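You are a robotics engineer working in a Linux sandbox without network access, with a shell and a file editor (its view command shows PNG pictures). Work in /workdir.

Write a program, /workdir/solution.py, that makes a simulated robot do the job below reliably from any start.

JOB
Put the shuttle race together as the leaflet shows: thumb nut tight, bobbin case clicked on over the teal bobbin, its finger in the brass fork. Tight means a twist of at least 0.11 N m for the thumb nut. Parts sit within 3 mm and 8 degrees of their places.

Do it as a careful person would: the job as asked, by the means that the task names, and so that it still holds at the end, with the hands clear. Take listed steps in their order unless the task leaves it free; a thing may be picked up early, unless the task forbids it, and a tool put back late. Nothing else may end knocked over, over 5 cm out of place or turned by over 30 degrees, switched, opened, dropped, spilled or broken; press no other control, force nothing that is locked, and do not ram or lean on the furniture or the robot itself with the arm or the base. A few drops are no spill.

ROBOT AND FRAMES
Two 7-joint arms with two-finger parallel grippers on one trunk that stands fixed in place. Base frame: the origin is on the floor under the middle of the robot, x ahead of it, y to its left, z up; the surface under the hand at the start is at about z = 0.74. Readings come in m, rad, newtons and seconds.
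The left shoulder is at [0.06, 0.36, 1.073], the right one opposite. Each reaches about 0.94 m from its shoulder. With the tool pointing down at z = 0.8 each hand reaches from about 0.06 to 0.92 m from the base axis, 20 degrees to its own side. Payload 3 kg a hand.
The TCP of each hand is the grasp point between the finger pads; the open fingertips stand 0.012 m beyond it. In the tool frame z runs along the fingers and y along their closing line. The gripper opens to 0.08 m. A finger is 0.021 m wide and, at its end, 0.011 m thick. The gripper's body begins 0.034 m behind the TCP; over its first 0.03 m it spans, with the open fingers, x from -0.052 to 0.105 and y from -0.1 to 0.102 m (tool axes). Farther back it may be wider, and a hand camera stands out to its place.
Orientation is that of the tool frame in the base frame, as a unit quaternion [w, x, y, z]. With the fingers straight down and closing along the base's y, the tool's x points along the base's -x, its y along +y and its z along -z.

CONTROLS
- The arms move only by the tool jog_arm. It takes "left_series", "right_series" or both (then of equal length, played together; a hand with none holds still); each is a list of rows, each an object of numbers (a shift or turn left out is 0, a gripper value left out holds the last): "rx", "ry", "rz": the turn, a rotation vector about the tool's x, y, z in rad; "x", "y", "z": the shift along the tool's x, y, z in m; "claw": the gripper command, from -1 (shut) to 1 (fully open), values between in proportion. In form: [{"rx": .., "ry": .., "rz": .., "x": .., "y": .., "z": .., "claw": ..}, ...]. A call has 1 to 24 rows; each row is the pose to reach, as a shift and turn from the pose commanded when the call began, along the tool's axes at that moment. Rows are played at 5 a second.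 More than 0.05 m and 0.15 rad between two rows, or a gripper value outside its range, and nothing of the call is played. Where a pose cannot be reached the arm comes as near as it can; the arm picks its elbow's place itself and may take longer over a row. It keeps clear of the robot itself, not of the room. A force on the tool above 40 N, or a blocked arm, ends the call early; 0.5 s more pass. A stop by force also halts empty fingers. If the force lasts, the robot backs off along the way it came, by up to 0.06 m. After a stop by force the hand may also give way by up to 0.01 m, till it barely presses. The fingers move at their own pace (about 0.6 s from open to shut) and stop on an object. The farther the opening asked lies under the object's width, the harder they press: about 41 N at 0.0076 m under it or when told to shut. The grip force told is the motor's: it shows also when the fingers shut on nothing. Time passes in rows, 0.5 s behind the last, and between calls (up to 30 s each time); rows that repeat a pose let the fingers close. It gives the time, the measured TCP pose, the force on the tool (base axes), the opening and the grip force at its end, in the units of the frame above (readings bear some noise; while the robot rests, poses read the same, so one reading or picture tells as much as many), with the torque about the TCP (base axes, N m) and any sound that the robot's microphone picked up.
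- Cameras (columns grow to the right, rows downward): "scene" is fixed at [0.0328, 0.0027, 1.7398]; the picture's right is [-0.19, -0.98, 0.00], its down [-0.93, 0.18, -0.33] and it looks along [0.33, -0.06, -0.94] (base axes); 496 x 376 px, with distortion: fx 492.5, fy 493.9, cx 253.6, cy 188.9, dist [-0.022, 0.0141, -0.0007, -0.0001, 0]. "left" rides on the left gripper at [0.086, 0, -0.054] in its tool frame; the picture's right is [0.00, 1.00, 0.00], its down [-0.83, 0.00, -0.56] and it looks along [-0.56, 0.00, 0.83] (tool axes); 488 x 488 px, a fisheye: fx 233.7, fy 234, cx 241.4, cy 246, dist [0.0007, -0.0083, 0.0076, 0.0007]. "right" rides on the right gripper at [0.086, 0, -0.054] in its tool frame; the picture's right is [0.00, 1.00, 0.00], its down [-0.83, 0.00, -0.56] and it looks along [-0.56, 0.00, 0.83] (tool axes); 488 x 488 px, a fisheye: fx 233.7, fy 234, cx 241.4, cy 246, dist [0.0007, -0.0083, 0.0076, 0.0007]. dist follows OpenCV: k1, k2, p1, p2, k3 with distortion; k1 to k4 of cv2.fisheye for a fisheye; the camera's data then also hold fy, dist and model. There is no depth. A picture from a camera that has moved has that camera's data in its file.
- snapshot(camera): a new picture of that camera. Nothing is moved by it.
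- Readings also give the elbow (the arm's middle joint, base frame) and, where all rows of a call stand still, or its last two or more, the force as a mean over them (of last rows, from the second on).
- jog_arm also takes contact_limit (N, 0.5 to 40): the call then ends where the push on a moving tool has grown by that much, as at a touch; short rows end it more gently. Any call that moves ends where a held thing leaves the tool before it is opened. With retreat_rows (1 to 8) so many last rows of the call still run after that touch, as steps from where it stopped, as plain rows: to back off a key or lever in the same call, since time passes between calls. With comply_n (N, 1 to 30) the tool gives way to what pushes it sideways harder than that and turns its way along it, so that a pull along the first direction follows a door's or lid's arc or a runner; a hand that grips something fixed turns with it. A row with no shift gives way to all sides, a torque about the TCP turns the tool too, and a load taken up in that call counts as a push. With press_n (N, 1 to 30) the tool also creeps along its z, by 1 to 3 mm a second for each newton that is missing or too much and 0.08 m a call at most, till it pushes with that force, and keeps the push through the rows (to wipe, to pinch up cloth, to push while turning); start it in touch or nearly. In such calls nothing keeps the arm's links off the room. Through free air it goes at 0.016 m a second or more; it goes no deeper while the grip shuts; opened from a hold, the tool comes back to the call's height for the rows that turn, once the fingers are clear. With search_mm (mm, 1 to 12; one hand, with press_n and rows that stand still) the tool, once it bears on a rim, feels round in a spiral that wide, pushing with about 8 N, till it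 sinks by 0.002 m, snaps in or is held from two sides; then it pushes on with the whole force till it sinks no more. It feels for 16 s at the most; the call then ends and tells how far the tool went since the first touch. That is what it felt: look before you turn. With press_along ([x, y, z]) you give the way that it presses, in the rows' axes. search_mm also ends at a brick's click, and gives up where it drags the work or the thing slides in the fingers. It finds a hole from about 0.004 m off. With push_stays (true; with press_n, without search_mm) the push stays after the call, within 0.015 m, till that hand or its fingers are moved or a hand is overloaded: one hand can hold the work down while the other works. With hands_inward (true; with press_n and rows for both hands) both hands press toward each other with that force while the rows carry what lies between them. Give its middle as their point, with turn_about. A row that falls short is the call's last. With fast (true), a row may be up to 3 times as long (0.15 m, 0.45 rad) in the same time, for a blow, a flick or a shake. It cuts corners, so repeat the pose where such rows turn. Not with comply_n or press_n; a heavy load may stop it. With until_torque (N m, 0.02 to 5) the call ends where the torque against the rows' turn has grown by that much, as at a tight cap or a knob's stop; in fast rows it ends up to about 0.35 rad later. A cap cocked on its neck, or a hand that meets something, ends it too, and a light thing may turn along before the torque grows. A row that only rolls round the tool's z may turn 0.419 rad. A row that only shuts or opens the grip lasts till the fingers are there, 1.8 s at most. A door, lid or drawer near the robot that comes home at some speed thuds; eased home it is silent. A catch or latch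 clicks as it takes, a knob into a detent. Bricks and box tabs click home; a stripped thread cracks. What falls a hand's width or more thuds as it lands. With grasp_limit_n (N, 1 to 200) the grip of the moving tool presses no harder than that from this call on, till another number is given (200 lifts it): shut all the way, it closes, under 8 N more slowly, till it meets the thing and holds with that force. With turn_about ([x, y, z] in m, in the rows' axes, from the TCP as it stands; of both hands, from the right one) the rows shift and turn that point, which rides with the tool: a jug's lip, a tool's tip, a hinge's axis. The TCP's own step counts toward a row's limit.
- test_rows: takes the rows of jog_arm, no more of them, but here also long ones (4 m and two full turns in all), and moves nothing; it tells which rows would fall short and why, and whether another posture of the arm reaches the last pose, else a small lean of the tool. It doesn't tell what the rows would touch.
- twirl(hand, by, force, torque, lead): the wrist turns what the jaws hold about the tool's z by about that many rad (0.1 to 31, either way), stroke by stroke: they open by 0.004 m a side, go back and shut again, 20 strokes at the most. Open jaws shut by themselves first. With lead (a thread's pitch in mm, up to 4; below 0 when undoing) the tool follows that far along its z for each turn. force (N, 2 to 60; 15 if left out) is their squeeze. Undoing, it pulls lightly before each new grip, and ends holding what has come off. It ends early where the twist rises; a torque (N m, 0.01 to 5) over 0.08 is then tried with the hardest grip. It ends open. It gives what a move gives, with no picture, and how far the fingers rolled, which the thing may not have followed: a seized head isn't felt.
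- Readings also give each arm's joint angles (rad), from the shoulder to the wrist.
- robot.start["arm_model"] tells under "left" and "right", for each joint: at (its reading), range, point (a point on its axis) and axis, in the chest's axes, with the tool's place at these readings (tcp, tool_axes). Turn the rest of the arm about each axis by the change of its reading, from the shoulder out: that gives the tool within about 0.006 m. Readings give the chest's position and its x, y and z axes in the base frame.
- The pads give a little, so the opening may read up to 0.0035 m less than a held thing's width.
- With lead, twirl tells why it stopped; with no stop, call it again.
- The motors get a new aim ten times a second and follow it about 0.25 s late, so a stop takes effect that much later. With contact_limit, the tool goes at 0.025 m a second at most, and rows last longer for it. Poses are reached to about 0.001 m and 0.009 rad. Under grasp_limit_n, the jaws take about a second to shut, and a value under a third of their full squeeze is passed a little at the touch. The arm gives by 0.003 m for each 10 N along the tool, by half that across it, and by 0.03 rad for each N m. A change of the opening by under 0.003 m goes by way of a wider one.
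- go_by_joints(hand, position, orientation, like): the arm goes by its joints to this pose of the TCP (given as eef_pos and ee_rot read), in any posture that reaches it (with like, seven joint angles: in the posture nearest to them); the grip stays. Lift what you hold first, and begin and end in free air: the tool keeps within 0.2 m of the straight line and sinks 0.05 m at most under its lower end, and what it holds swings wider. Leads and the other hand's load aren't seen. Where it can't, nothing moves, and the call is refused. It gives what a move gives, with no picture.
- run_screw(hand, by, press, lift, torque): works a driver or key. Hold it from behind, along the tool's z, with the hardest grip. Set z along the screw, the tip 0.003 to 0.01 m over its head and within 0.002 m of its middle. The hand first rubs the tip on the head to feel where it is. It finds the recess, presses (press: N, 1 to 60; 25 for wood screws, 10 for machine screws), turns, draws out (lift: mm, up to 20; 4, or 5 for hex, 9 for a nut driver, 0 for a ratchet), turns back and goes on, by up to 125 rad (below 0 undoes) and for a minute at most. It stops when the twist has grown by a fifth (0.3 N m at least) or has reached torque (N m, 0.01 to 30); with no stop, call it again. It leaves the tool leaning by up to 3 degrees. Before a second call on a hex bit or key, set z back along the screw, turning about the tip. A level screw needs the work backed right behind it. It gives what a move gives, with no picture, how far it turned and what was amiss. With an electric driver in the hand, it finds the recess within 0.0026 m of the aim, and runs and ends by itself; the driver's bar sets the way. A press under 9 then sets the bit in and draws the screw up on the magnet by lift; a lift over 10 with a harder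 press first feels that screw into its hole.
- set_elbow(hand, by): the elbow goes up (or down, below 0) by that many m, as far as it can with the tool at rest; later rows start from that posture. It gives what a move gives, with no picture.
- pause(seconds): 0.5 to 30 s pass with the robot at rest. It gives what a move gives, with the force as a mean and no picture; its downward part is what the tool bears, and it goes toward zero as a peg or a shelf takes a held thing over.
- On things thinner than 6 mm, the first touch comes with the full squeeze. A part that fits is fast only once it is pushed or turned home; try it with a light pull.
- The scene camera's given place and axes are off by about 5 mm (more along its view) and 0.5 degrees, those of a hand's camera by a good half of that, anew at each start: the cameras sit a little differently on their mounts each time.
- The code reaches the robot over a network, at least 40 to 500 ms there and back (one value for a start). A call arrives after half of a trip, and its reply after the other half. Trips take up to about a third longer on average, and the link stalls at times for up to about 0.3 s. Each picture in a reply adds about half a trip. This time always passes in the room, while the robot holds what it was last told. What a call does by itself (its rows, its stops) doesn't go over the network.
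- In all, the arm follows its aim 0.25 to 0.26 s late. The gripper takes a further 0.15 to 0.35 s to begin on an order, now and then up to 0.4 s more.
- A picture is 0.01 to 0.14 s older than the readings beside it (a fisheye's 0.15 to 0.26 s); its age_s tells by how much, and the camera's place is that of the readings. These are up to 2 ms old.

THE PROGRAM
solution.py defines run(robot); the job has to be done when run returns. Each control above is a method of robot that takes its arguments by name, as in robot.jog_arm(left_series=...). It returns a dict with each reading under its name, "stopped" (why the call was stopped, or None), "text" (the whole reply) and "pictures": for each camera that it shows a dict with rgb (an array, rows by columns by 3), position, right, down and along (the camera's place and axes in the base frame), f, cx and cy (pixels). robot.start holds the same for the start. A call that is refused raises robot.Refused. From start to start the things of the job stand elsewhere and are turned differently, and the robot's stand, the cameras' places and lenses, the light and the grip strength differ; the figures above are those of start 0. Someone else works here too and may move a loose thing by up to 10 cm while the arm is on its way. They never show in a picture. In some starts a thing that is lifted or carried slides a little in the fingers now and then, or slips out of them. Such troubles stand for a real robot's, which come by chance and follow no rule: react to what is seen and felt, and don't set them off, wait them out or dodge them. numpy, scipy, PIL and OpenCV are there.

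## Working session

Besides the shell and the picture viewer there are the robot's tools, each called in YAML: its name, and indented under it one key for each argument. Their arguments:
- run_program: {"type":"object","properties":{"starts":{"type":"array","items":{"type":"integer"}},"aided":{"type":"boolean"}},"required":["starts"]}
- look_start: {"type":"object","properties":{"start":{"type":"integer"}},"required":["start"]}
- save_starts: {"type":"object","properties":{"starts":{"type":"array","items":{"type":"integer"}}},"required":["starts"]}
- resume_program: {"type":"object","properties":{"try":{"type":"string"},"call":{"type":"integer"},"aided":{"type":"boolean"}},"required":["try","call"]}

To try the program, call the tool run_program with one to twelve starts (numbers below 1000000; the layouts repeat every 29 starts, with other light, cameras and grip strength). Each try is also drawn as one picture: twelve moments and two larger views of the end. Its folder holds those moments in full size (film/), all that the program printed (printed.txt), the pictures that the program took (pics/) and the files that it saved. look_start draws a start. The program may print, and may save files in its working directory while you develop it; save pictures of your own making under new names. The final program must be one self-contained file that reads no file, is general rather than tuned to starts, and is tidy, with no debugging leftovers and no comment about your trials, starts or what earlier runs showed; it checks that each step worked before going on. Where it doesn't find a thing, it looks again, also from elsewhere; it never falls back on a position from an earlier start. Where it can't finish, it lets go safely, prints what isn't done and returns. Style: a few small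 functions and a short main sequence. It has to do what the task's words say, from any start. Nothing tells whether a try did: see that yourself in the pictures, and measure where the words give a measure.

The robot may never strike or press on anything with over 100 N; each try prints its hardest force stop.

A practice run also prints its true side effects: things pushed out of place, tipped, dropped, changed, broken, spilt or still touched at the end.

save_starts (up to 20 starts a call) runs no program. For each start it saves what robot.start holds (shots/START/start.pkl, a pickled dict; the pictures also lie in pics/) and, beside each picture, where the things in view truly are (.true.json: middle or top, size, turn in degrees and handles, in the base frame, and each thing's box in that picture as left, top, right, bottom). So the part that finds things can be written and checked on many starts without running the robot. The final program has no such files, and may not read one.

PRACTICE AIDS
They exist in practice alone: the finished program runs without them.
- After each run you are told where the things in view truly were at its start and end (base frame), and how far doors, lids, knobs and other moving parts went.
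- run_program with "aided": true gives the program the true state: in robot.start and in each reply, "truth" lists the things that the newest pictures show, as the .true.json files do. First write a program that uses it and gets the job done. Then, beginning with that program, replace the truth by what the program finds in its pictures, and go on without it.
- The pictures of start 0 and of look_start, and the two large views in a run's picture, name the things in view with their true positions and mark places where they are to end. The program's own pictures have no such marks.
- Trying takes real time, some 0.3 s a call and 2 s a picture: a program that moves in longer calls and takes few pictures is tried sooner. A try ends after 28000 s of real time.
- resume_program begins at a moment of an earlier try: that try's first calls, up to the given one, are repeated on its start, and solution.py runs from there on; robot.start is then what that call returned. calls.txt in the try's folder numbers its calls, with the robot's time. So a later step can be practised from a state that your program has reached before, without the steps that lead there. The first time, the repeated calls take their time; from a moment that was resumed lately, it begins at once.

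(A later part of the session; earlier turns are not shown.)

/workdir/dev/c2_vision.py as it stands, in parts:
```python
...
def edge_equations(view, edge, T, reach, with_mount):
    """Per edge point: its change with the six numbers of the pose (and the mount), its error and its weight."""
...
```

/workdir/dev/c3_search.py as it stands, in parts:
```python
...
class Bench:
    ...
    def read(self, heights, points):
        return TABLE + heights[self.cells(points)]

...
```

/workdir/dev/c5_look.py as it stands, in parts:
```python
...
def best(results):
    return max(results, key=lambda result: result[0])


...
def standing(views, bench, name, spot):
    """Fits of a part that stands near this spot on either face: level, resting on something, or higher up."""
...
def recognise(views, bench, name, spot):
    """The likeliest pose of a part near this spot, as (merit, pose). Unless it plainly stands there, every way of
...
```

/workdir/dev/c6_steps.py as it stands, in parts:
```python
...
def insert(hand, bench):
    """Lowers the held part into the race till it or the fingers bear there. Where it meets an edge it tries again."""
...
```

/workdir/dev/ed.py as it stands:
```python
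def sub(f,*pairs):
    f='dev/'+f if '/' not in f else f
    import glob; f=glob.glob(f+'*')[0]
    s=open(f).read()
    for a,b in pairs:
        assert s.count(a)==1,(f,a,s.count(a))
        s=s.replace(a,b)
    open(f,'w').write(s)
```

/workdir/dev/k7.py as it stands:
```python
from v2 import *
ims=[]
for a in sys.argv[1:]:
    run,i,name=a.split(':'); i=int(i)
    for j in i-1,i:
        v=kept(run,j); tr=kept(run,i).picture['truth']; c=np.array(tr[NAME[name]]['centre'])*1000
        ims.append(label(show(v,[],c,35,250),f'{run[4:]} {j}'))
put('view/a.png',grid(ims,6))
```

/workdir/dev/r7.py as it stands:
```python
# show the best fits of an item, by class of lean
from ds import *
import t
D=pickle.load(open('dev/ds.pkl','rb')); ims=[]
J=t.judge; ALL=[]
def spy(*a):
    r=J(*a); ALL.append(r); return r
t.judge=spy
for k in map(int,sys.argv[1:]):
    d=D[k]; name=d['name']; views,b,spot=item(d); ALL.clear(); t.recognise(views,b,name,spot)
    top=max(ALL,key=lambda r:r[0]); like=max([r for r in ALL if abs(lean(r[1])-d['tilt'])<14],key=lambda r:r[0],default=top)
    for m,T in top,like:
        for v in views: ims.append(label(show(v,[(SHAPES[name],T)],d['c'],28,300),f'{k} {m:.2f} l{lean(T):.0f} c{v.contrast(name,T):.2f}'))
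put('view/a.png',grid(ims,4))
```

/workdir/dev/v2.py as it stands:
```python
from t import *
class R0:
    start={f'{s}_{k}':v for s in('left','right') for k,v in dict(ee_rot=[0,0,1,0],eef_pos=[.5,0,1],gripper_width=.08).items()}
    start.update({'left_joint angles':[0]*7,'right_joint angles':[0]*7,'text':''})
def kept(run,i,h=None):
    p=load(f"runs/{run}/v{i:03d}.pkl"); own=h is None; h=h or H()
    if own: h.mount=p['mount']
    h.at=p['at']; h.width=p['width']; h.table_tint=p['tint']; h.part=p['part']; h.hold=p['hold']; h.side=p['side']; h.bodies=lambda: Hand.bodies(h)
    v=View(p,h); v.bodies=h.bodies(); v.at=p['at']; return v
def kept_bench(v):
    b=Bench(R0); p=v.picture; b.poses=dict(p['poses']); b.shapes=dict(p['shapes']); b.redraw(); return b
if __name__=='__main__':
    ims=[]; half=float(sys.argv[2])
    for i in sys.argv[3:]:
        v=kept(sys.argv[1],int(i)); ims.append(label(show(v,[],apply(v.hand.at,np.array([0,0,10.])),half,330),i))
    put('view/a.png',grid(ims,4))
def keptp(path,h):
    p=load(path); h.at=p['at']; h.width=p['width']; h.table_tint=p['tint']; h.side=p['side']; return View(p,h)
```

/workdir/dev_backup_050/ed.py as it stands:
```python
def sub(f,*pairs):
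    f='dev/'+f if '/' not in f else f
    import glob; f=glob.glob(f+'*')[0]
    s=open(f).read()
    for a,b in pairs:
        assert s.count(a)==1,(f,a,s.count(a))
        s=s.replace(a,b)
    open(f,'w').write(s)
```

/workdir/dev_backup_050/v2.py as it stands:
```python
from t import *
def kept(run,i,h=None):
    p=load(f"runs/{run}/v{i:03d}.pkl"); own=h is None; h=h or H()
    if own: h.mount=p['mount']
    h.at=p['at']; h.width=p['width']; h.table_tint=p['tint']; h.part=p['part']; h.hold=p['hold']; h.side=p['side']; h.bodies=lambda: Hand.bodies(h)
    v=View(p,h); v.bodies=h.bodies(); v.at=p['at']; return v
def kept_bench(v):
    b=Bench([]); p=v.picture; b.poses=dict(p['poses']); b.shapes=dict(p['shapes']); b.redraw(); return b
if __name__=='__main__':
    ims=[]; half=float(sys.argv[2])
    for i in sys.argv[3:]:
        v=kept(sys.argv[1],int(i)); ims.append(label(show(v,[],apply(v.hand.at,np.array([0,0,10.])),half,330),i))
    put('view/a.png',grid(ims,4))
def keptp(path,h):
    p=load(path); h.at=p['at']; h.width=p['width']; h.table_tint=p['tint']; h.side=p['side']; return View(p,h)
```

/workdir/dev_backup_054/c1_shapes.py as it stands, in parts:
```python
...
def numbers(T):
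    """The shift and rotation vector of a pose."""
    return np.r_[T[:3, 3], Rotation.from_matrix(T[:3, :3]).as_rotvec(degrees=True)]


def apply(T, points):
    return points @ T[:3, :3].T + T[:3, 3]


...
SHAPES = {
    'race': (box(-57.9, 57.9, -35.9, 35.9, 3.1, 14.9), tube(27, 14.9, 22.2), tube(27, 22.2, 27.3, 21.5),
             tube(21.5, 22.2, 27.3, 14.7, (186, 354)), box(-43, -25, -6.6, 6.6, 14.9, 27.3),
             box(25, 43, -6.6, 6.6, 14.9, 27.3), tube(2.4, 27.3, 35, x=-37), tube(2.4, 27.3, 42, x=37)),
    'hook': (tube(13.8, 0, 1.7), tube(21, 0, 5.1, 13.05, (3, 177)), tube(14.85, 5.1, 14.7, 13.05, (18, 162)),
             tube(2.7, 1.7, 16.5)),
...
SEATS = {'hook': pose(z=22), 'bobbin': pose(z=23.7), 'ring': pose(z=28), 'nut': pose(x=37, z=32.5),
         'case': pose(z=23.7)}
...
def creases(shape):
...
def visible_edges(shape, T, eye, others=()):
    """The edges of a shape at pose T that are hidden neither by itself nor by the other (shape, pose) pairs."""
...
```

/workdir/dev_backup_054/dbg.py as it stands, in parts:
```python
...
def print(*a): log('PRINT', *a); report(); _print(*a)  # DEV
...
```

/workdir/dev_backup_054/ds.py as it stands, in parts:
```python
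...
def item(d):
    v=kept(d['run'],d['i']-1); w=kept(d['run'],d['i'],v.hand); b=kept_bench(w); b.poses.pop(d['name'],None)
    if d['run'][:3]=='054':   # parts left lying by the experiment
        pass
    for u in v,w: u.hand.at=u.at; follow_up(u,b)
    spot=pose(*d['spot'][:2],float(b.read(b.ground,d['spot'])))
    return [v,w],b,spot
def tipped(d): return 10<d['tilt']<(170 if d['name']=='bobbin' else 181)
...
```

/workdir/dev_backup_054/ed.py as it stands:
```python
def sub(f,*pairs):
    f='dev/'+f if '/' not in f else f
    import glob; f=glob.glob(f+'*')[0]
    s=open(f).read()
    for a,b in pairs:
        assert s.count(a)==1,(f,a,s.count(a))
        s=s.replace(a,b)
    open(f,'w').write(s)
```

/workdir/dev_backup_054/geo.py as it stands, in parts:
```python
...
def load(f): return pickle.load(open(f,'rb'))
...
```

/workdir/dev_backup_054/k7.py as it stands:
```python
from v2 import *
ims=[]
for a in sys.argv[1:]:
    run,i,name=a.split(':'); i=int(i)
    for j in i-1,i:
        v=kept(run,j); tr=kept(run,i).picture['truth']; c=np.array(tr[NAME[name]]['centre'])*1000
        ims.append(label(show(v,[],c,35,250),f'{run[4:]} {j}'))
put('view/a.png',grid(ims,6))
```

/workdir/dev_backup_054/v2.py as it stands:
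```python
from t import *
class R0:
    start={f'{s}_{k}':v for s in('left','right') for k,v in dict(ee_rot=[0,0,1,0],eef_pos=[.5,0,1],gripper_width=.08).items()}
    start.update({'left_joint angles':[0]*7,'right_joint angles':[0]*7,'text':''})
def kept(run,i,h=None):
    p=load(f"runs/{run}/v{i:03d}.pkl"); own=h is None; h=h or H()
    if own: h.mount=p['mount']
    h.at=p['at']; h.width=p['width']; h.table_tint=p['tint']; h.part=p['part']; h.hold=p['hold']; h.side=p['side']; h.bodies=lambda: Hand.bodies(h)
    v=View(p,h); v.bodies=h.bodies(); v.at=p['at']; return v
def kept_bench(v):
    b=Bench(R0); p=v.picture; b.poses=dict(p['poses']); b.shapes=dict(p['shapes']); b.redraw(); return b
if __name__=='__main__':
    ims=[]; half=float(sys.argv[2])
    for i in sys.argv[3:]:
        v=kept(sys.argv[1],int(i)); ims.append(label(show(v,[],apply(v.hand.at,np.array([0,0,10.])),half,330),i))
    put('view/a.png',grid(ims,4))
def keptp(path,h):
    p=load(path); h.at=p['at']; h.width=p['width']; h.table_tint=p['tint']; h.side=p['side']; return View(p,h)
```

```bash
cd /workdir; grep -E "^\[1(1[89]|2[0-3]|3[89]|4[0-2]) " runs/056_start20/log.txt | cut -c1-235 | head -60;  cat > /tmp/q.py <<'E'
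import sys; sys.path.insert(0,'dev')
from g2 import *
last=None
for f in sorted(glob.glob('runs/056_start20/v*.pkl')):
    p=load(f); t=p['truth'].get('leaflet'); s=str((np.round(np.array(t['centre'])*1000),t['yaw']))
    if s!=last: print(f,s,p['call'],numbers(p['at']).round())
    last=s
E
python3 /tmp/q.py; python3 dev/k7.py 056_start5:30:hook 056_start5:32:hook 056_start13:23:hook 056_start13:25:hook 056_start20:30:hook 056_start1:72:nut 056_start20:89:nut 056_start20:125:case 056_start20:130:case
```

```text
[118 c560 1087s]    follow race 0.42 [-0.18  0.15  1.18] [ 0.3 -0.6 -0.   1.6  0.   0. ]
[118 c560 1087s] inspect left case [(0.33, 8), (0.59, 89), (0.6, 86), (0.66, 89), (0.66, 89)] [-12.2   9.7  15.1  -3.7  89.3  90. ]
[118 c560 1087s] located case [-12.2   9.7  15.1  -3.7  89.3  90. ]
[118 c560 1087s] sits case [  58.56 -112.1   -11.59 -110.47   89.31] ('true', array([  49.6, -121.1,   -3. ,  -70. ]), 90)
[118 c560 1087s] turn up case 1258.37 [-10.75   2.54  -0.41 148.31 -17.22  87.9 ] 24.99 9.31 tilts 28.0 52.0
[119 c565 1115s] hover case 0.1 [-0.73  0.47  0.01  0.03 -0.01  1.62]
[119 c565 1115s] PRINT Looking again: the case is no longer there.
[121 c575 1132s]    follow race 0.38 [-0.17 -0.04 -0.21] [ 0.4 -0.8 -0.   1.4  0.   0. ]
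[121 c575 1132s] inspect left case [(0.32, 0), (0.62, 89), (0.63, 89), (0.63, 89), (0.63, 89)] [-5.9  0.4 21.2  0.4 89.4 90. ]
[121 c575 1132s] located case [-5.9  0.4 21.2  0.4 89.4 90. ]
[121 c575 1132s] sits case [  62.3  -121.09  -11.51  123.75   89.38] ('true', array([  63.2, -125.5,   -9. ,  111. ]), 90)
[121 c575 1132s] turn up case 2169.66 [ -9.87  -4.91  -0.42 -14.62  61.43  24.04] 24.82 89.38 tilts 28.0 28.0
[121 c577 1154s]   SHORT left [579.4 204.  784.6] 0.96 [ 0.03  0.52  0.3   2.24  1.35  0.19 -2.11] : row 1
[121 c577 1154s]   elbow [-0.18  0.56  0.52  2.27  1.2   0.09 -2.03] [ 0.03  0.52  0.3   2.24  1.35  0.19 -2.11] [ 0.  -0.1  0.5] 1.2 
[122 c580 1156s] hover case 0.49 [-0.13  0.24  0.11 -0.19  0.21 -0.57]
[123 c586 1165s] in hand case 0.43 [-2.13  0.61 -0.07  1.54  2.4   0.07] 23.7 [-5.4 -1.3 20.2 -1.  91.8 91. ]
[123 c586 1165s] gripped case short 0.75 width 23.7 24.82 15.9
[138 c645 1327s] inspect left case [(0.31, 0), (0.57, 90), (0.58, 90), (0.58, 90), (0.58, 90)] [-5.7  1.5 21.4 -1.5 90.4 90. ]
[138 c645 1327s] located case [-5.7  1.5 21.4 -1.5 90.4 90. ]
[138 c645 1327s] sits case [152.46  14.92 -11.37 118.04  90.4 ] ('true', array([150.1,  11.5,  -9. , 100. ]), 90)
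[138 c645 1327s] turn up case 15.24 [ -6.59  -2.99   5.41 -27.27 123.23  14.01] 24.89 26.4 tilts 36.0 28.0
[139 c648 1348s] hover case 0.45 [-0.9  -0.2  -0.26 -0.06 -0.06  0.43]
[140 c654 1357s] in hand case 0.41 [ 0.53  0.53 -0.47  0.65 -0.09 -1.2 ] 23.5 [-6.   1.6 21.   2.  90.3 91. ]
[140 c654 1357s] gripped case short 0.33 width 23.5 24.89 16.0
[140 c657 1365s]   SHORT left [435.1 258.1 769.9] -9.73 [-0.36  0.57  0.15  2.59 -1.41 -0.41 -0.05] : row 1
[140 c657 1365s]   elbow [-0.93  0.67  0.93  2.81  0.17 -0.22 -1.54] [-0.36  0.57  0.15  2.59 -1.41 -0.41 -0.05] [-0.3 -0.4 -0.6] 2.7 
[141 c665 1378s]   SHORT left [440.1 244.8 810.1] -8.85 [ 0.67  0.54 -0.49  2.16 -2.66 -0.55  1.73] : row 1
[141 c665 1378s]   elbow [ 0.67  0.54 -0.49  2.16 -2.66 -0.54  1.72] [ 0.67  0.54 -0.49  2.16 -2.66 -0.55  1.73] [ 0.1 -0.2  0. ] 0.9 
[142 c667 1379s] inspect left case [(0.58, 0), (0.58, 0), (0.58, 0), (0.58, 0), (0.58, 0)] [-0.1  0.4  0.   0.9  0.   0. ]
[142 c667 1379s] located case [-0.1  0.4  0.   0.9  0.   0. ]
[142 c667 1379s] sits case [148.13  15.54 -23.72 149.01   0.  ] ('true', array([147.7,  17.5,   0. , 149. ]), 0)
[142 c667 1379s] grip left case [  0.  -0.  20. 130.] 24.6 cost 0.4 0.05 roll 79.43 lean 0.0
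[142 c668 1398s]   SHORT left [436.9 249.4 809. ] 24.16 [ 0.82  0.57 -0.69  2.21 -2.44 -0.57  2.09] : row 6 (row 6: joint 6, 7 at its end (1 is at the shoulder); short by 0.002 m and 0.07 rad)
[142 c669 1400s]   jog  [  1.77  -6.07 -25.1    0.    -0.73  56.38] {} at [436.8  249.3  809.1    0.12  -0.7  -37.45] [0.7, -0.3, 0.9]
[142 c669 1400s] PRINT Looking again: the hand did not get where it was sent.
[142 c670 1400s]   SHORT left [435.5 250.  815. ] 23.88 [ 0.82  0.55 -0.7   2.23 -2.44 -0.57  2.08] : row 1 (row 1: joint 6, 7 at its end (1 is at the shoulder); short by 0.008 m and 0.0 rad)
[142 c671 1402s]   jog  [ 1.38 -0.06 24.18  0.32 -0.47 -0.  ] {} at [435.6  250.1  814.9   -0.35  -1.05 -37.45] [0.0, 0.2, 0.0]
[142 c672 1403s]   SHORT left [442.9 244.9 813.3] 23.82 [ 0.83  0.57 -0.7   2.2  -2.44 -0.57  2.09] : row 2 (row 2: joint 6, 7 at its end (1 is at the shoulder); short by 0.023 m and 0.017 rad)
[142 c674 1406s]   jog  [53.51 -3.75 -2.6  -0.48 -1.29 -2.58] {} at [442.8  245.3  813.6   -0.    -1.4  -37.92] [-0.7, 0.5, -1.0]
[142 c675 1406s]   SHORT left [441.1 245.8 823.4] 23.77 [ 0.85  0.54 -0.72  2.22 -2.45 -0.57  2.09] : row 1 (row 1: joint 6, 7 at its end (1 is at the shoulder); short by 0.014 m and 0.017 rad)
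[142 c676 1408s]   jog  [ -9.86  -4.62 122.4   -0.75  -2.04  -2.58] {} at [441.   245.7  823.6   -0.    -2.22 -37.92] [-0.9, -0.3, -0.3]
[142 c677 1409s]   SHORT left [413.3 174.  821.9] 24.98 [ 1.04  0.54 -0.72  2.22 -2.44 -0.56  2.09] : row 4 (row 4: joint 6, 7 at its end (1 is at the shoulder); short by 0.024 m and 0.052 rad)
[142 c679 1411s]   jog  [257.89 135.25 -11.    -1.28  -2.13 -35.77] {} at [413.   173.7  822.    -0.47  -2.48 -47.79] [0.1, -0.7, -0.8]
[142 c680 1412s]   SHORT left [415.9 163.4 820.6] 23.99 [ 1.05  0.56 -0.71  2.2  -2.44 -0.57  2.09] : row 2 (row 2: joint 6, 7 at its end (1 is at the shoulder); short by 0.024 m and 0.07 rad)
[142 c681 1414s]   jog  [ 312.85 -239.29   -9.7    -2.42   -1.79  -61.67] {} at [415.7  163.3  820.7   -0.12  -2.96 -49.94] [-1.1, 0.1, -0.2]
[142 c682 1415s]   SHORT left [409.7 143.9 820. ] 24.53 [ 1.09  0.56 -0.7   2.19 -2.43 -0.57  2.09] : row 2 (row 2: joint 6, 7 at its end (1 is at the shoulder); short by 0.012 m and 0.017 rad)
[142 c684 1417s]   jog  [292.38 111.03  -9.1   -1.86  -2.87 -33.15] {} at [409.4  143.   820.1   -0.59  -3.44 -52.24] [-0.7, 0.9, -0.2]
[142 c685 1418s]   SHORT left [411.8 133.4 818.5] 23.66 [ 1.09  0.57 -0.69  2.16 -2.42 -0.57  2.07] : row 2 (row 2: joint 6, 7 at its end (1 is at the shoulder); short by 0.023 m and 0.07 rad)
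[142 c686 1419s]   jog  [ 270.19 -218.17   -7.6    -2.47   -2.72  -56.57] {} at [411.8  133.3  818.6   -0.83  -3.57 -54.14] [-0.3, -0.2, -0.1]
[142 c687 1420s]   SHORT left [415.6 130.6 817.5] 23.7 [ 1.09  0.59 -0.69  2.14 -2.42 -0.58  2.07] : row 2 (row 2: joint 6, 7 at its end (1 is at the shoulder); short by 0.027 m and 0.017 rad)
[142 c688 1421s]   jog  [114.91 -40.79  -6.6   -0.9   -3.41  -1.53] {} at [415.5  130.6  817.6   -0.83  -3.57 -54.14] [0.3, -0.3, 0.1]
[142 c689 1422s]   SHORT left [414.7 132.3 826.3] 23.07 [ 1.1   0.56 -0.7   2.16 -2.43 -0.58  2.07] : row 1 (row 1: joint 6, 7 at its end (1 is at the shoulder); short by 0.022 m and 0.017 rad)
[142 c691 1424s]   jog  [ 191.2  -208.    199.6     0.83   -4.41   54.54] {} at [414.8  132.   826.4   -0.83  -4.41 -54.54] [-0.6, -0.4, -0.3]
[142 c691 1424s] PRINT Looking again: the hand did not get where it was sent.
[142 c692 1425s]   SHORT left [413.6 132.9 832.3] 23.09 [ 1.11  0.54 -0.71  2.17 -2.44 -0.57  2.07] : row 1 (row 1: joint 6, 7 at its end (1 is at the shoulder); short by 0.008 m and 0.0 rad)
[142 c693 1426s]   jog  [ 0.93 -0.39 24.11  0.15 -0.46 -0.01] {} at [413.6  132.8  832.2   -1.19  -4.76 -54.53] [0.3, 0.2, 0.5]
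[142 c694 1427s]   SHORT left [403.5 115.1 832.3] 23.67 [ 1.16  0.54 -0.71  2.17 -2.44 -0.57  2.09] : row 2 (row 2: joint 6, 7 at its end (1 is at the shoulder); short by 0.011 m and 0.017 rad)
[142 c696 1430s]   jog  [199.69 119.43 -21.    -2.3   -4.3  -26.69] {} at [403.8  114.1  832.    -1.19  -4.9  -56.84] [0.4, 0.1, -0.3]
[142 c697 1431s]   SHORT left [407.3 104.  830.5] 22.58 [ 1.15  0.56 -0.69  2.14 -2.43 -0.58  2.06] : row 2 (row 2: joint 6, 7 at its end (1 is at the shoulder); short by 0.025 m and 0.07 rad)
[142 c698 1432s]   jog  [ 254.78 -225.41  -19.6    -3.62   -4.18  -52.71] {} at [407.2  104.2  830.6   -1.44  -5.39 -58.83] [0.5, -0.1, 1.1]
runs/056_start20/v001.pkl (array([707.,  50., 873.]), -85.0) 5 [ 607.  340. 1027.    0.  180.    0.]
runs/056_start20/v119.pkl (array([748.,  51., 873.]), -93.0) 565 [ 582.  179.  786. -139.   83.   35.]
```

View /workdir/view/a.png

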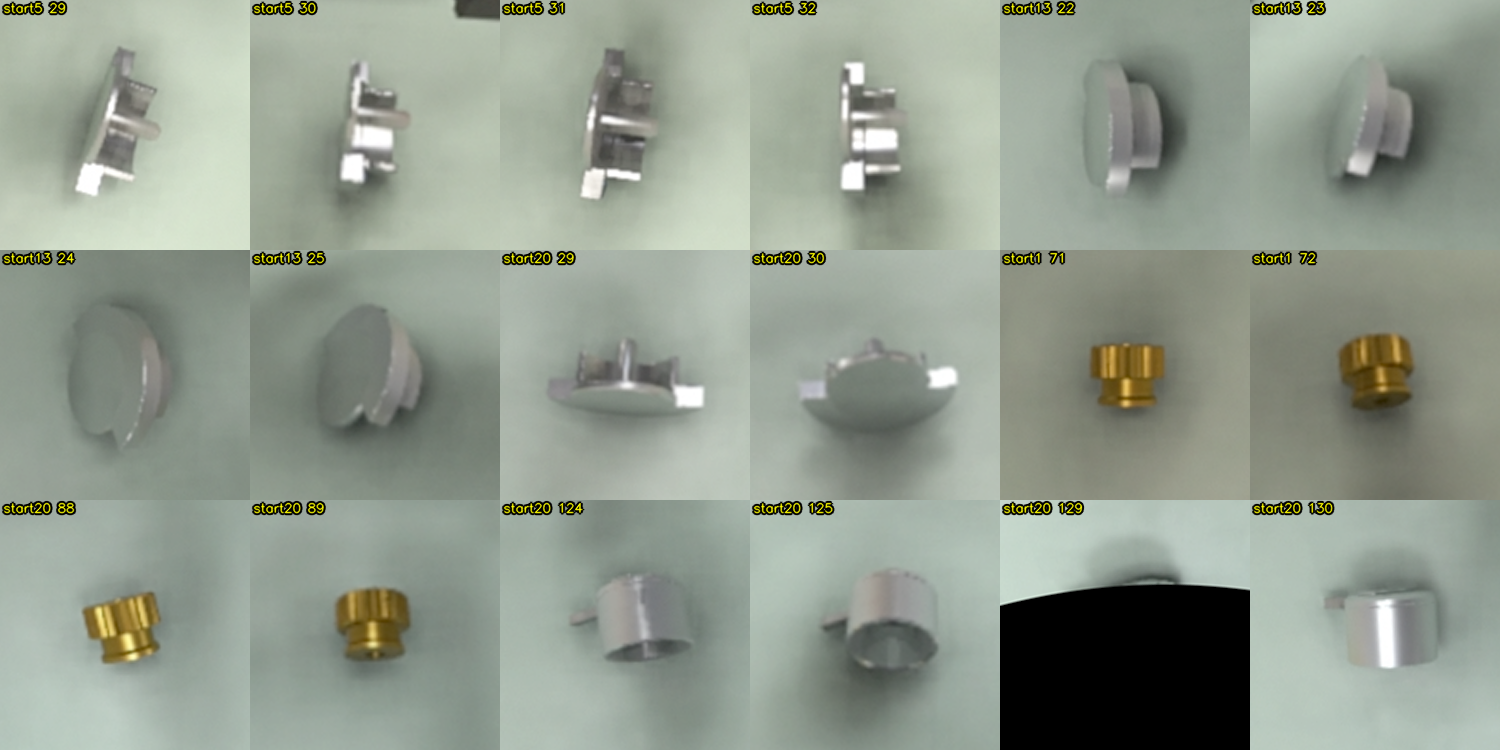

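```bash
cd /workdir; python3 - <<'E'
import sys; sys.path.insert(0,'dev')
from ed import sub
sub('c5',("LEANING + [(187, 0), (110, 180)]","LEANING + [(90, 180), (125, 0), (187, 0)]"))
E
python3 dev/ds.py; python3 - <<'E'
import pickle
D=pickle.load(open('dev/ds.pkl','rb'))
ks=[k for k,d in enumerate(D) if (d['run'],d['i']) in [('056_start20',130),('056_start5',30),('056_start5',32),('056_start13',23),('056_start13',25),('056_start20',125)]]
print(ks,[(D[k]['run'],D[k]['i']) for k in ks]); open('/tmp/ks','w').write(' '.join(map(str,ks)))
E
python3 dev/r7.py $(cat /tmp/ks)
```

```text
1569 Counter({('nut', 'far'): 233, ('hook', 'up'): 194, ('bobbin', 'up'): 190, ('ring', 'up'): 184, ('case', 'up'): 180, ('nut', 'up'): 153, ('hook', 'far'): 109, ('bobbin', 'far'): 108, ('nut', 'tipped'): 51, ('case', 'tipped'): 46, ('case', 'far'): 43, ('ring', 'tipped'): 33, ('hook', 'tipped'): 31, ('bobbin', 'tipped'): 13, ('ring', 'far'): 1})
[1489, 1490, 1540, 1542, 1550, 1551] [('056_start13', 23), ('056_start13', 25), ('056_start20', 125), ('056_start20', 130), ('056_start5', 30), ('056_start5', 32)]
```

View /workdir/view/a.png

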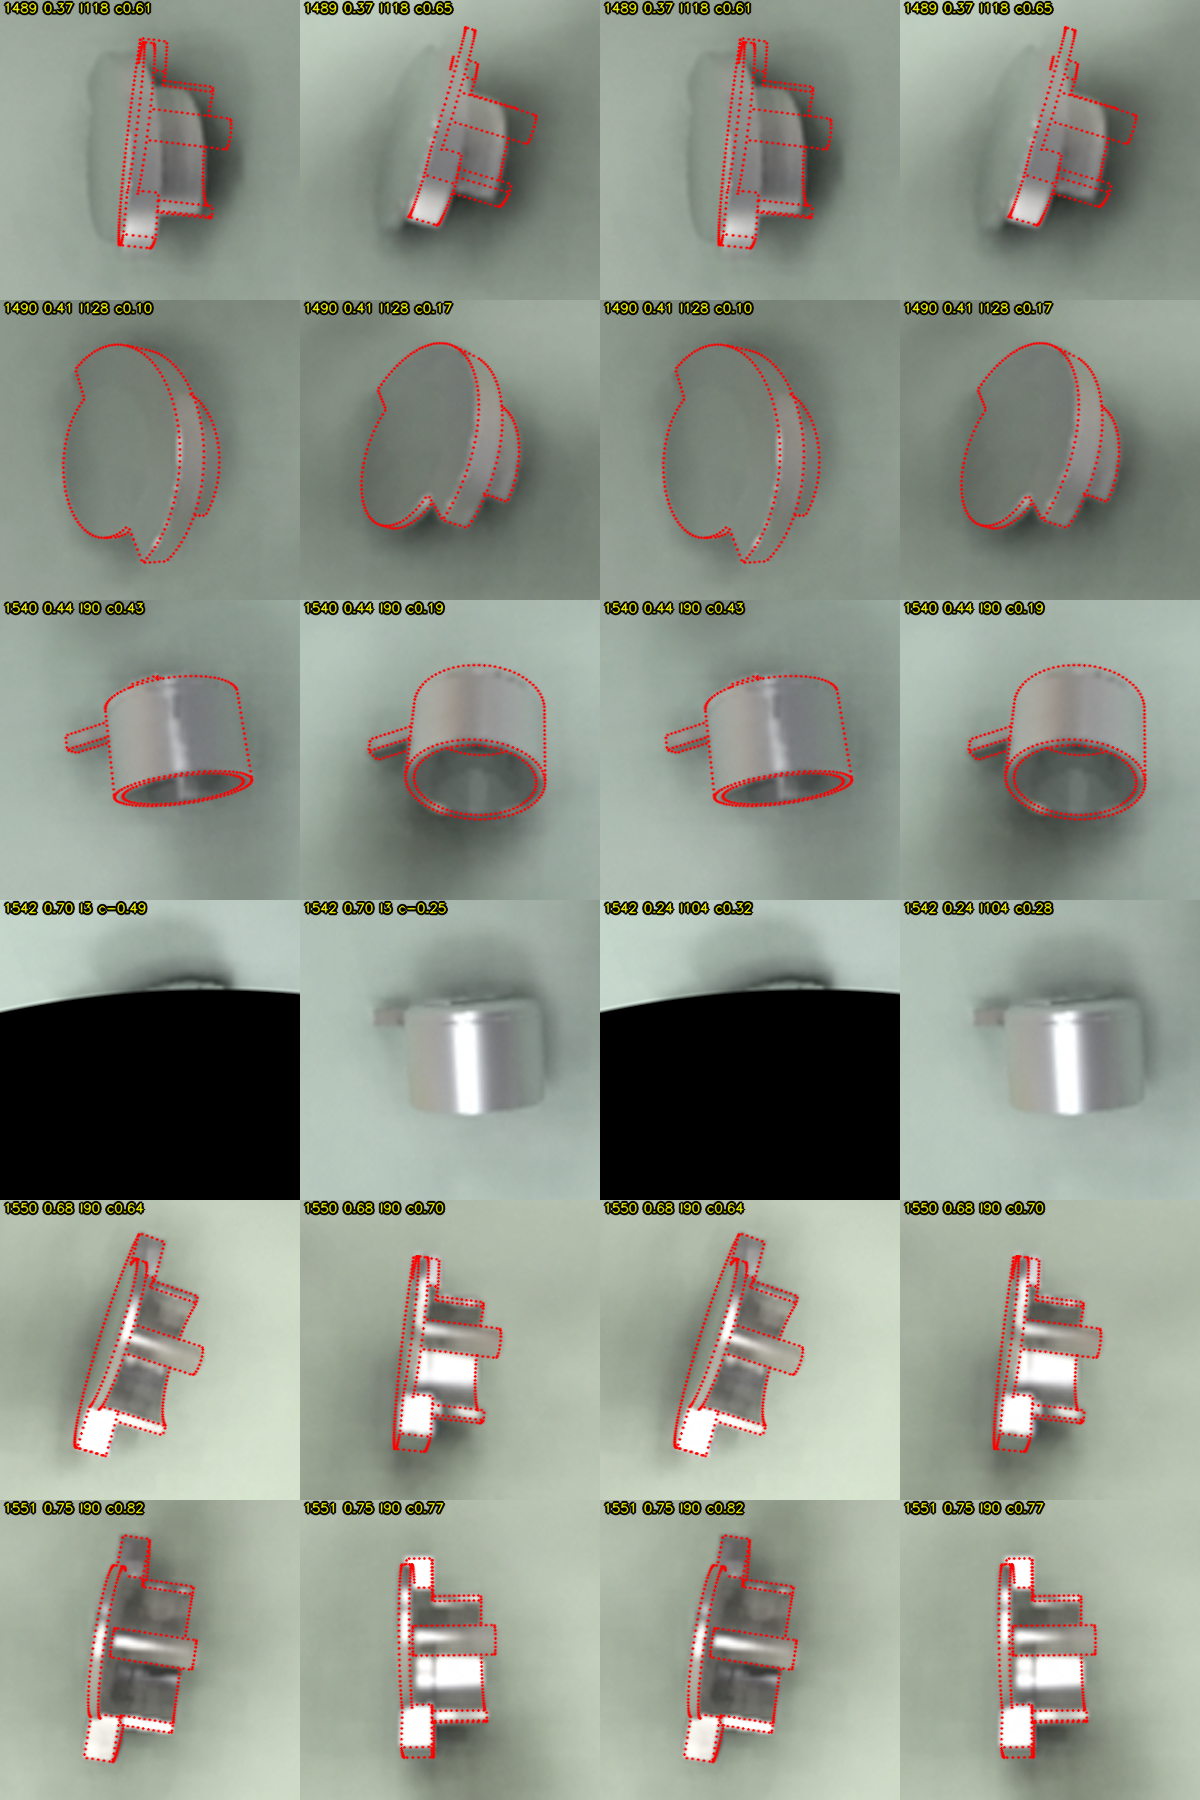

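```bash
cd /workdir; cat > /tmp/q.py <<'E'
import sys; sys.path.insert(0,'dev')
from ds import *
D=pickle.load(open('dev/ds.pkl','rb'))
def info(k):
    d=D[k]; name=d['name']; views,b,spot=item(d); b.to_fit=[name]
    m,T=recognise(views,b,name,spot) if k==1542 else best(standing(views,b,name,spot))
    o=[(b.shapes['race'],b.poses['race'])]
    sh=[edge_equations(v,e,T,1.5,False)[3].sum() if len(e:=visible_edges(SHAPES[name],T,v.eye,o)) else 0 for v in views]
    P=apply(T,creases(SHAPES[name])[:,:3])
    print(k,name,round(m,2),numbers(inv(b.poses['race'])@T).round(),'share',np.round(sh),'sunk',(b.read(b.ground,P)-P[:,2]).max().round(1))
info(1542)
for name in SEATS:
    ks=[k for k,d in enumerate(D) if d['name']==name and d['d']<10 and not tipped(d) and norm(d['rel'][:2])<45]
    for k in ks[::len(ks)//4]: info(k)
E
python3 /tmp/q.py
```

```text
1542 case 0.6 [ -8.   5.  15.   3.  27. -56.] share [24. 33.] sunk 13.5
2 hook 0.7 [-0. -1. 22.  0.  0. -1.] share [213. 186.] sunk -0.2
500 hook 0.59 [ 1.  0. 22.  0.  0.  2.] share [208. 167.] sunk -0.2
771 hook 0.54 [-0. -1. 22.  0.  0. -1.] share [185. 188.] sunk -0.2
1109 hook 0.49 [ 0. -0. 22. -0.  0. -2.] share [198. 168.] sunk -0.2
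1549 hook 0.57 [  8.  23.  29.  -1.   0. 133.] share [241. 229.] sunk -6.6
4 bobbin 0.58 [ 0.  0. 24. -0.  0.  0.] share [133. 122.] sunk -0.4
514 bobbin 0.64 [-0.  0. 24. -0. -0. -0.] share [131.  83.] sunk -0.4
832 bobbin 0.7 [ 1.  0. 24.  0. -0. -0.] share [121. 123.] sunk -0.4
1136 bobbin 0.64 [-1. -0. 24.  0.  0.  0.] share [129. 129.] sunk -0.4
1449 bobbin 0.71 [-0. -0. 24. -0. -0. -0.] share [125.  83.] sunk -0.4
6 ring 0.93 [-0. -0. 28.  0. -0. -0.] share [329. 302.] sunk -4.7
540 ring 1.0 [ 0. -1. 28. -0.  0. -0.] share [350. 376.] sunk -4.7
775 ring 1.02 [-0. -0. 28.  0.  0.  0.] share [316. 293.] sunk -4.7
1010 ring 0.91 [ 1. -0. 28. -0. -0. -1.] share [354. 365.] sunk -4.7
1523 ring 1.01 [-0. -0. 28. -0. -0.  0.] share [307. 297.] sunk -4.7
8 nut 0.69 [39. -0. 39.  0. -3.  3.] share [ 88. 104.] sunk -24.0
506 nut 0.77 [37.  1. 39.  2.  0.  3.] share [ 74. 131.] sunk -16.9
750 nut 0.79 [37. -0. 38. -0. -0. -4.] share [72. 87.] sunk -23.5
938 nut 0.66 [37.  1. 38.  1. -3. -2.] share [ 82. 127.] sunk -21.9
1532 nut 0.65 [37. -0. 38. -1. -1. -4.] share [ 81. 100.] sunk -23.4
11 case 0.62 [ 0.  2. 27.  2. -2.  1.] share [106. 128.] sunk -3.0
509 case 0.76 [ 0.  0. 26. -0. -0. -1.] share [127. 122.] sunk -2.7
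780 case 0.76 [-0. -0. 26.  0. -0.  1.] share [124. 126.] sunk -2.5
976 case 0.78 [-1.  0. 24. -0. -0.  0.] share [121. 113.] sunk -0.4
1487 case 0.64 [ 0.  0. 24. -0. -0.  0.] share [119. 113.] sunk -0.4
```

```bash
cd /workdir; wc -l dev/c?_*.py; cat dev/build.py; cat dev/c1_shapes.py
```

```text
  191 dev/c1_shapes.py
  131 dev/c2_vision.py
  168 dev/c3_search.py
  179 dev/c4_hand.py
  262 dev/c5_look.py
  343 dev/c6_steps.py
 1274 total
import sys,glob
parts=sorted(glob.glob('dev/c[0-9]_*.py')); mode=sys.argv[1]
if mode.startswith('exp'): parts=[p for p in parts if int(p[5]) in (1,2,4)]+['dev/dbg.py',f'dev/{mode}.py']
elif mode=='dev': parts+=['dev/dbg.py']+[f'dev/{m}.py' for m in sys.argv[2:]]
s=''.join(open(p).read() for p in parts)
if mode=='final': s=''.join(l for l in s.splitlines(True) if not l.rstrip().endswith('# DEV'))
compile(s,'solution.py','exec'); open('solution.py','w').write(s); print(len(s.splitlines()),'lines')
"""Puts the shuttle race together: hook, bobbin, ring, thumb nut, bobbin case.

Lengths are in mm and angles in degrees. A pose is a 4 x 4 matrix.
"""
from contextlib import suppress
from functools import lru_cache
from itertools import product

import cv2
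import numpy as np
from numpy.linalg import inv, norm
from scipy import ndimage
from scipy.optimize import linprog
from scipy.spatial.distance import cdist
from scipy.spatial.transform import Rotation

TABLE = 740.0


# ---------------------------------------------------------------- poses

def pose(x=0, y=0, z=0, rx=0, ry=0, rz=0):
    """The pose with this shift and rotation vector."""
    T = np.eye(4)
    T[:3, :3] = Rotation.from_rotvec([rx, ry, rz], degrees=True).as_matrix()
    T[:3, 3] = x, y, z
    return T


def numbers(T):
    """The shift and rotation vector of a pose."""
    return np.r_[T[:3, 3], Rotation.from_matrix(T[:3, :3]).as_rotvec(degrees=True)]


def apply(T, points):
    return points @ T[:3, :3].T + T[:3, 3]


def heading(T):
    return np.degrees(np.arctan2(T[1, 0], T[0, 0]))


def lean(T):
    return np.degrees(np.arccos(np.clip(T[2, 2], -1, 1)))


def apart(A, B):
    return norm((A - B)[:2, 3])


def wrap(angle):
    return (angle + 180) % 360 - 180


DOWN = pose(ry=180)


# ---------------------------------------------------------------- shapes

def box(x0, x1, y0, y1, z0, z1):
    return ('box', x0, x1, y0, y1, z0, z1)


def tube(outer, z0, z1, inner=0, arc=(0, 360), x=0, y=0):
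    return ('tube', x, y, inner, outer, *np.radians(arc), z0, z1)


# Each part stands on z = 0 and is turned as in the finished race: stud towards +x, fork towards +y.
SHAPES = {
    'race': (box(-57.9, 57.9, -35.9, 35.9, 3.1, 14.9), tube(27, 14.9, 22.2), tube(27, 22.2, 27.3, 21.5),
             tube(21.5, 22.2, 27.3, 14.7, (186, 354)), box(-43, -25, -6.6, 6.6, 14.9, 27.3),
             box(25, 43, -6.6, 6.6, 14.9, 27.3), tube(2.4, 27.3, 35, x=-37), tube(2.4, 27.3, 42, x=37)),
    'hook': (tube(13.8, 0, 1.7), tube(21, 0, 5.1, 13.05, (3, 177)), tube(14.85, 5.1, 14.7, 13.05, (18, 162)),
             tube(2.7, 1.7, 16.5)),
    'bobbin': (tube(10.25, 0, 0.6, 3), tube(9.6, 0.6, 10.8, 3), tube(10.25, 10.8, 11.4, 3)),
    'ring': (tube(26.9, 0, 4.5, 16.5), tube(6.85, 0, 4.5, 3, x=37), tube(6.85, 0, 4.5, 3, x=-37),
             box(24, 33, -4.8, 4.8, 0, 4.5), box(-33, -24, -4.8, 4.8, 0, 4.5),
             box(2.9, 6.9, 18.2, 23.9, 4.5, 12.4), box(-6.9, -2.9, 18.2, 23.9, 4.5, 12.4)),
    'nut': (tube(8.5, 0, 1.7, 2.75), tube(6.7, 1.7, 6, 2.75), tube(9.7, 6, 15.6, 2.75)),
    'case': (tube(12.3, 0, 14, 10.8), tube(12.3, 14, 16.7), box(-1.6, 1.6, 11, 23.9, 13.4, 16.4),
             box(-9.4, 9.4, -2.7, 2.7, 16.7, 18.5)),
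    'tray': (box(-95, 95, -115, 115, 0, 6), box(-95, -89, -115, 115, 6, 11), box(89, 95, -115, 115, 6, 11),
             box(-89, 89, -115, -109, 6, 11), box(-89, 89, 109, 115, 6, 11), tube(22, 6, 15, x=44, y=48)),
}
# Where each part sits in the race, in the leaflet's order.
SEATS = {'hook': pose(z=22), 'bobbin': pose(z=23.7), 'ring': pose(z=28), 'nut': pose(x=37, z=32.5),
         'case': pose(z=23.7)}
ROUND = ('bobbin', 'nut')


def seated(name):
    """A part's shape at its seat in the race."""
    x, _, z = SEATS[name][:3, 3]
    return tuple((kind, a + x, b + x * (kind == 'box'), *size, z0 + z, z1 + z)
                 for kind, a, b, *size, z0, z1 in SHAPES[name])


def inside(shape, points):
    x, y, z = np.moveaxis(points, -1, 0)
    hit = np.zeros(x.shape, bool)
    for kind, *size, z0, z1 in shape:
        if kind == 'box':
            here = (x > size[0]) & (x < size[1]) & (y > size[2]) & (y < size[3])
        else:
            cx, cy, inner, outer, a0, a1 = size
            r = np.hypot(x - cx, y - cy)
            here = (r >= inner) & (r < outer)
            if a1 - a0 < 6:
                here &= (np.arctan2(y - cy, x - cx) - a0) % (2 * np.pi) < a1 - a0
        hit |= here & (z >= z0) & (z < z1)
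    return hit


@lru_cache(None)
def lattice(shape, step=1.5):
    """Points that fill a shape."""
    low, high = creases(shape)[:, :3].min(0) + 0.2, creases(shape)[:, :3].max(0)
    points = np.mgrid[tuple(slice(a, b, step) for a, b in zip(low, high))].reshape(3, -1).T
    return points[inside(shape, points)]


def lying(name, tip, spin=0, centred=True):
    """The pose of a part that is turned about its axis, tipped over by so much, and rests on z = 0."""
    T = pose(rx=tip) @ pose(rz=spin)
    points = apply(T, creases(SHAPES[name])[:, :3])
    return pose(*-points.mean(0)[:2] * centred, -points[:, 2].min()) @ T


def dotted(lines):
    """Points about 1 mm apart on polylines, as rows of position and tangent."""
    rows = [np.zeros((0, 6))]
    for line in lines:
        for a, b in zip(np.array(line, float), np.array(line[1:], float)):
            n = max(1, round(norm(b - a)))
            along = (np.arange(n)[:, None] + 0.5) / n
            rows.append(np.c_[a + (b - a) * along, np.tile((b - a) / norm(b - a), (n, 1))])
    return np.vstack(rows)


def filled_around(shape, edge):
    """How many of twelve points round each edge point lie in the shape."""
    u = np.cross(edge[:, 3:], [0, 0, 1])
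    u[norm(u, axis=1) < 0.5] = 1, 0, 0
    v = np.cross(edge[:, 3:], u)
    return sum(inside(shape, edge[:, :3] + 0.25 * (np.cos(a) * u + np.sin(a) * v))
               for a in np.radians(np.arange(15, 360, 30)))


@lru_cache(None)
def creases(shape):
    lines = []
    for kind, *size, z0, z1 in shape:
        if kind == 'box':
            corners = [(size[i], size[j]) for i, j in ((0, 2), (1, 2), (1, 3), (0, 3))]
            outlines = [corners + corners[:1]]
        else:
            cx, cy, inner, outer, a0, a1 = size
            outlines = [[(cx + r * np.cos(a), cy + r * np.sin(a)) for a in np.linspace(a0, a1, int(r * (a1 - a0)) + 6)]
                        for r in (inner, outer) if r]
            corners = [arc[end] for end in (0, -1) for arc in outlines] if a1 - a0 < 6 else []
            outlines += [corners[:2], corners[2:]]
        lines += [[(*p, z) for p in outline] for outline in outlines for z in (z0, z1)]
        lines += [[(*p, z0), (*p, z1)] for p in corners]
    edge = dotted(lines)
    return edge[np.isin(filled_around(shape, edge), (2, 3, 4, 8, 9, 10))]


def contours(shape, eye):
    """The lines along which the round sides turn away from the eye."""
    lines = []
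    for _, cx, cy, _, outer, a0, a1, z0, z1 in (solid for solid in shape if solid[0] == 'tube'):
        far = np.hypot(eye[0] - cx, eye[1] - cy)
        for side in (-1, 1) if far > outer + 15 else ():
            a = np.arctan2(eye[1] - cy, eye[0] - cx) + side * np.arccos(outer / far)
            if (a - a0) % (2 * np.pi) < a1 - a0:
                lines.append([(cx + outer * np.cos(a), cy + outer * np.sin(a), z) for z in (z0, z1)])
    edge = dotted(lines)
    return edge[filled_around(shape, edge) < 8]


def visible_edges(shape, T, eye, others=()):
    """The edges of a shape at pose T that are hidden neither by itself nor by the other (shape, pose) pairs."""
    eye = apply(inv(T), eye)
    edge = np.vstack([creases(shape), contours(shape, eye)])
    sight = eye - edge[:, :3]
    sight /= norm(sight, axis=1)[:, None]
    rays = edge[:, None, :3] + sight[:, None] * np.r_[0.3:6:0.5, 6:45:1.2][:, None] + [0, 0, 0.01]
    hidden = inside(shape, rays).any(1)
    for other, where in others:
        hidden |= inside(other, apply(inv(where) @ T, rays[:, 1:])).any(1)
    return edge[~hidden]
```

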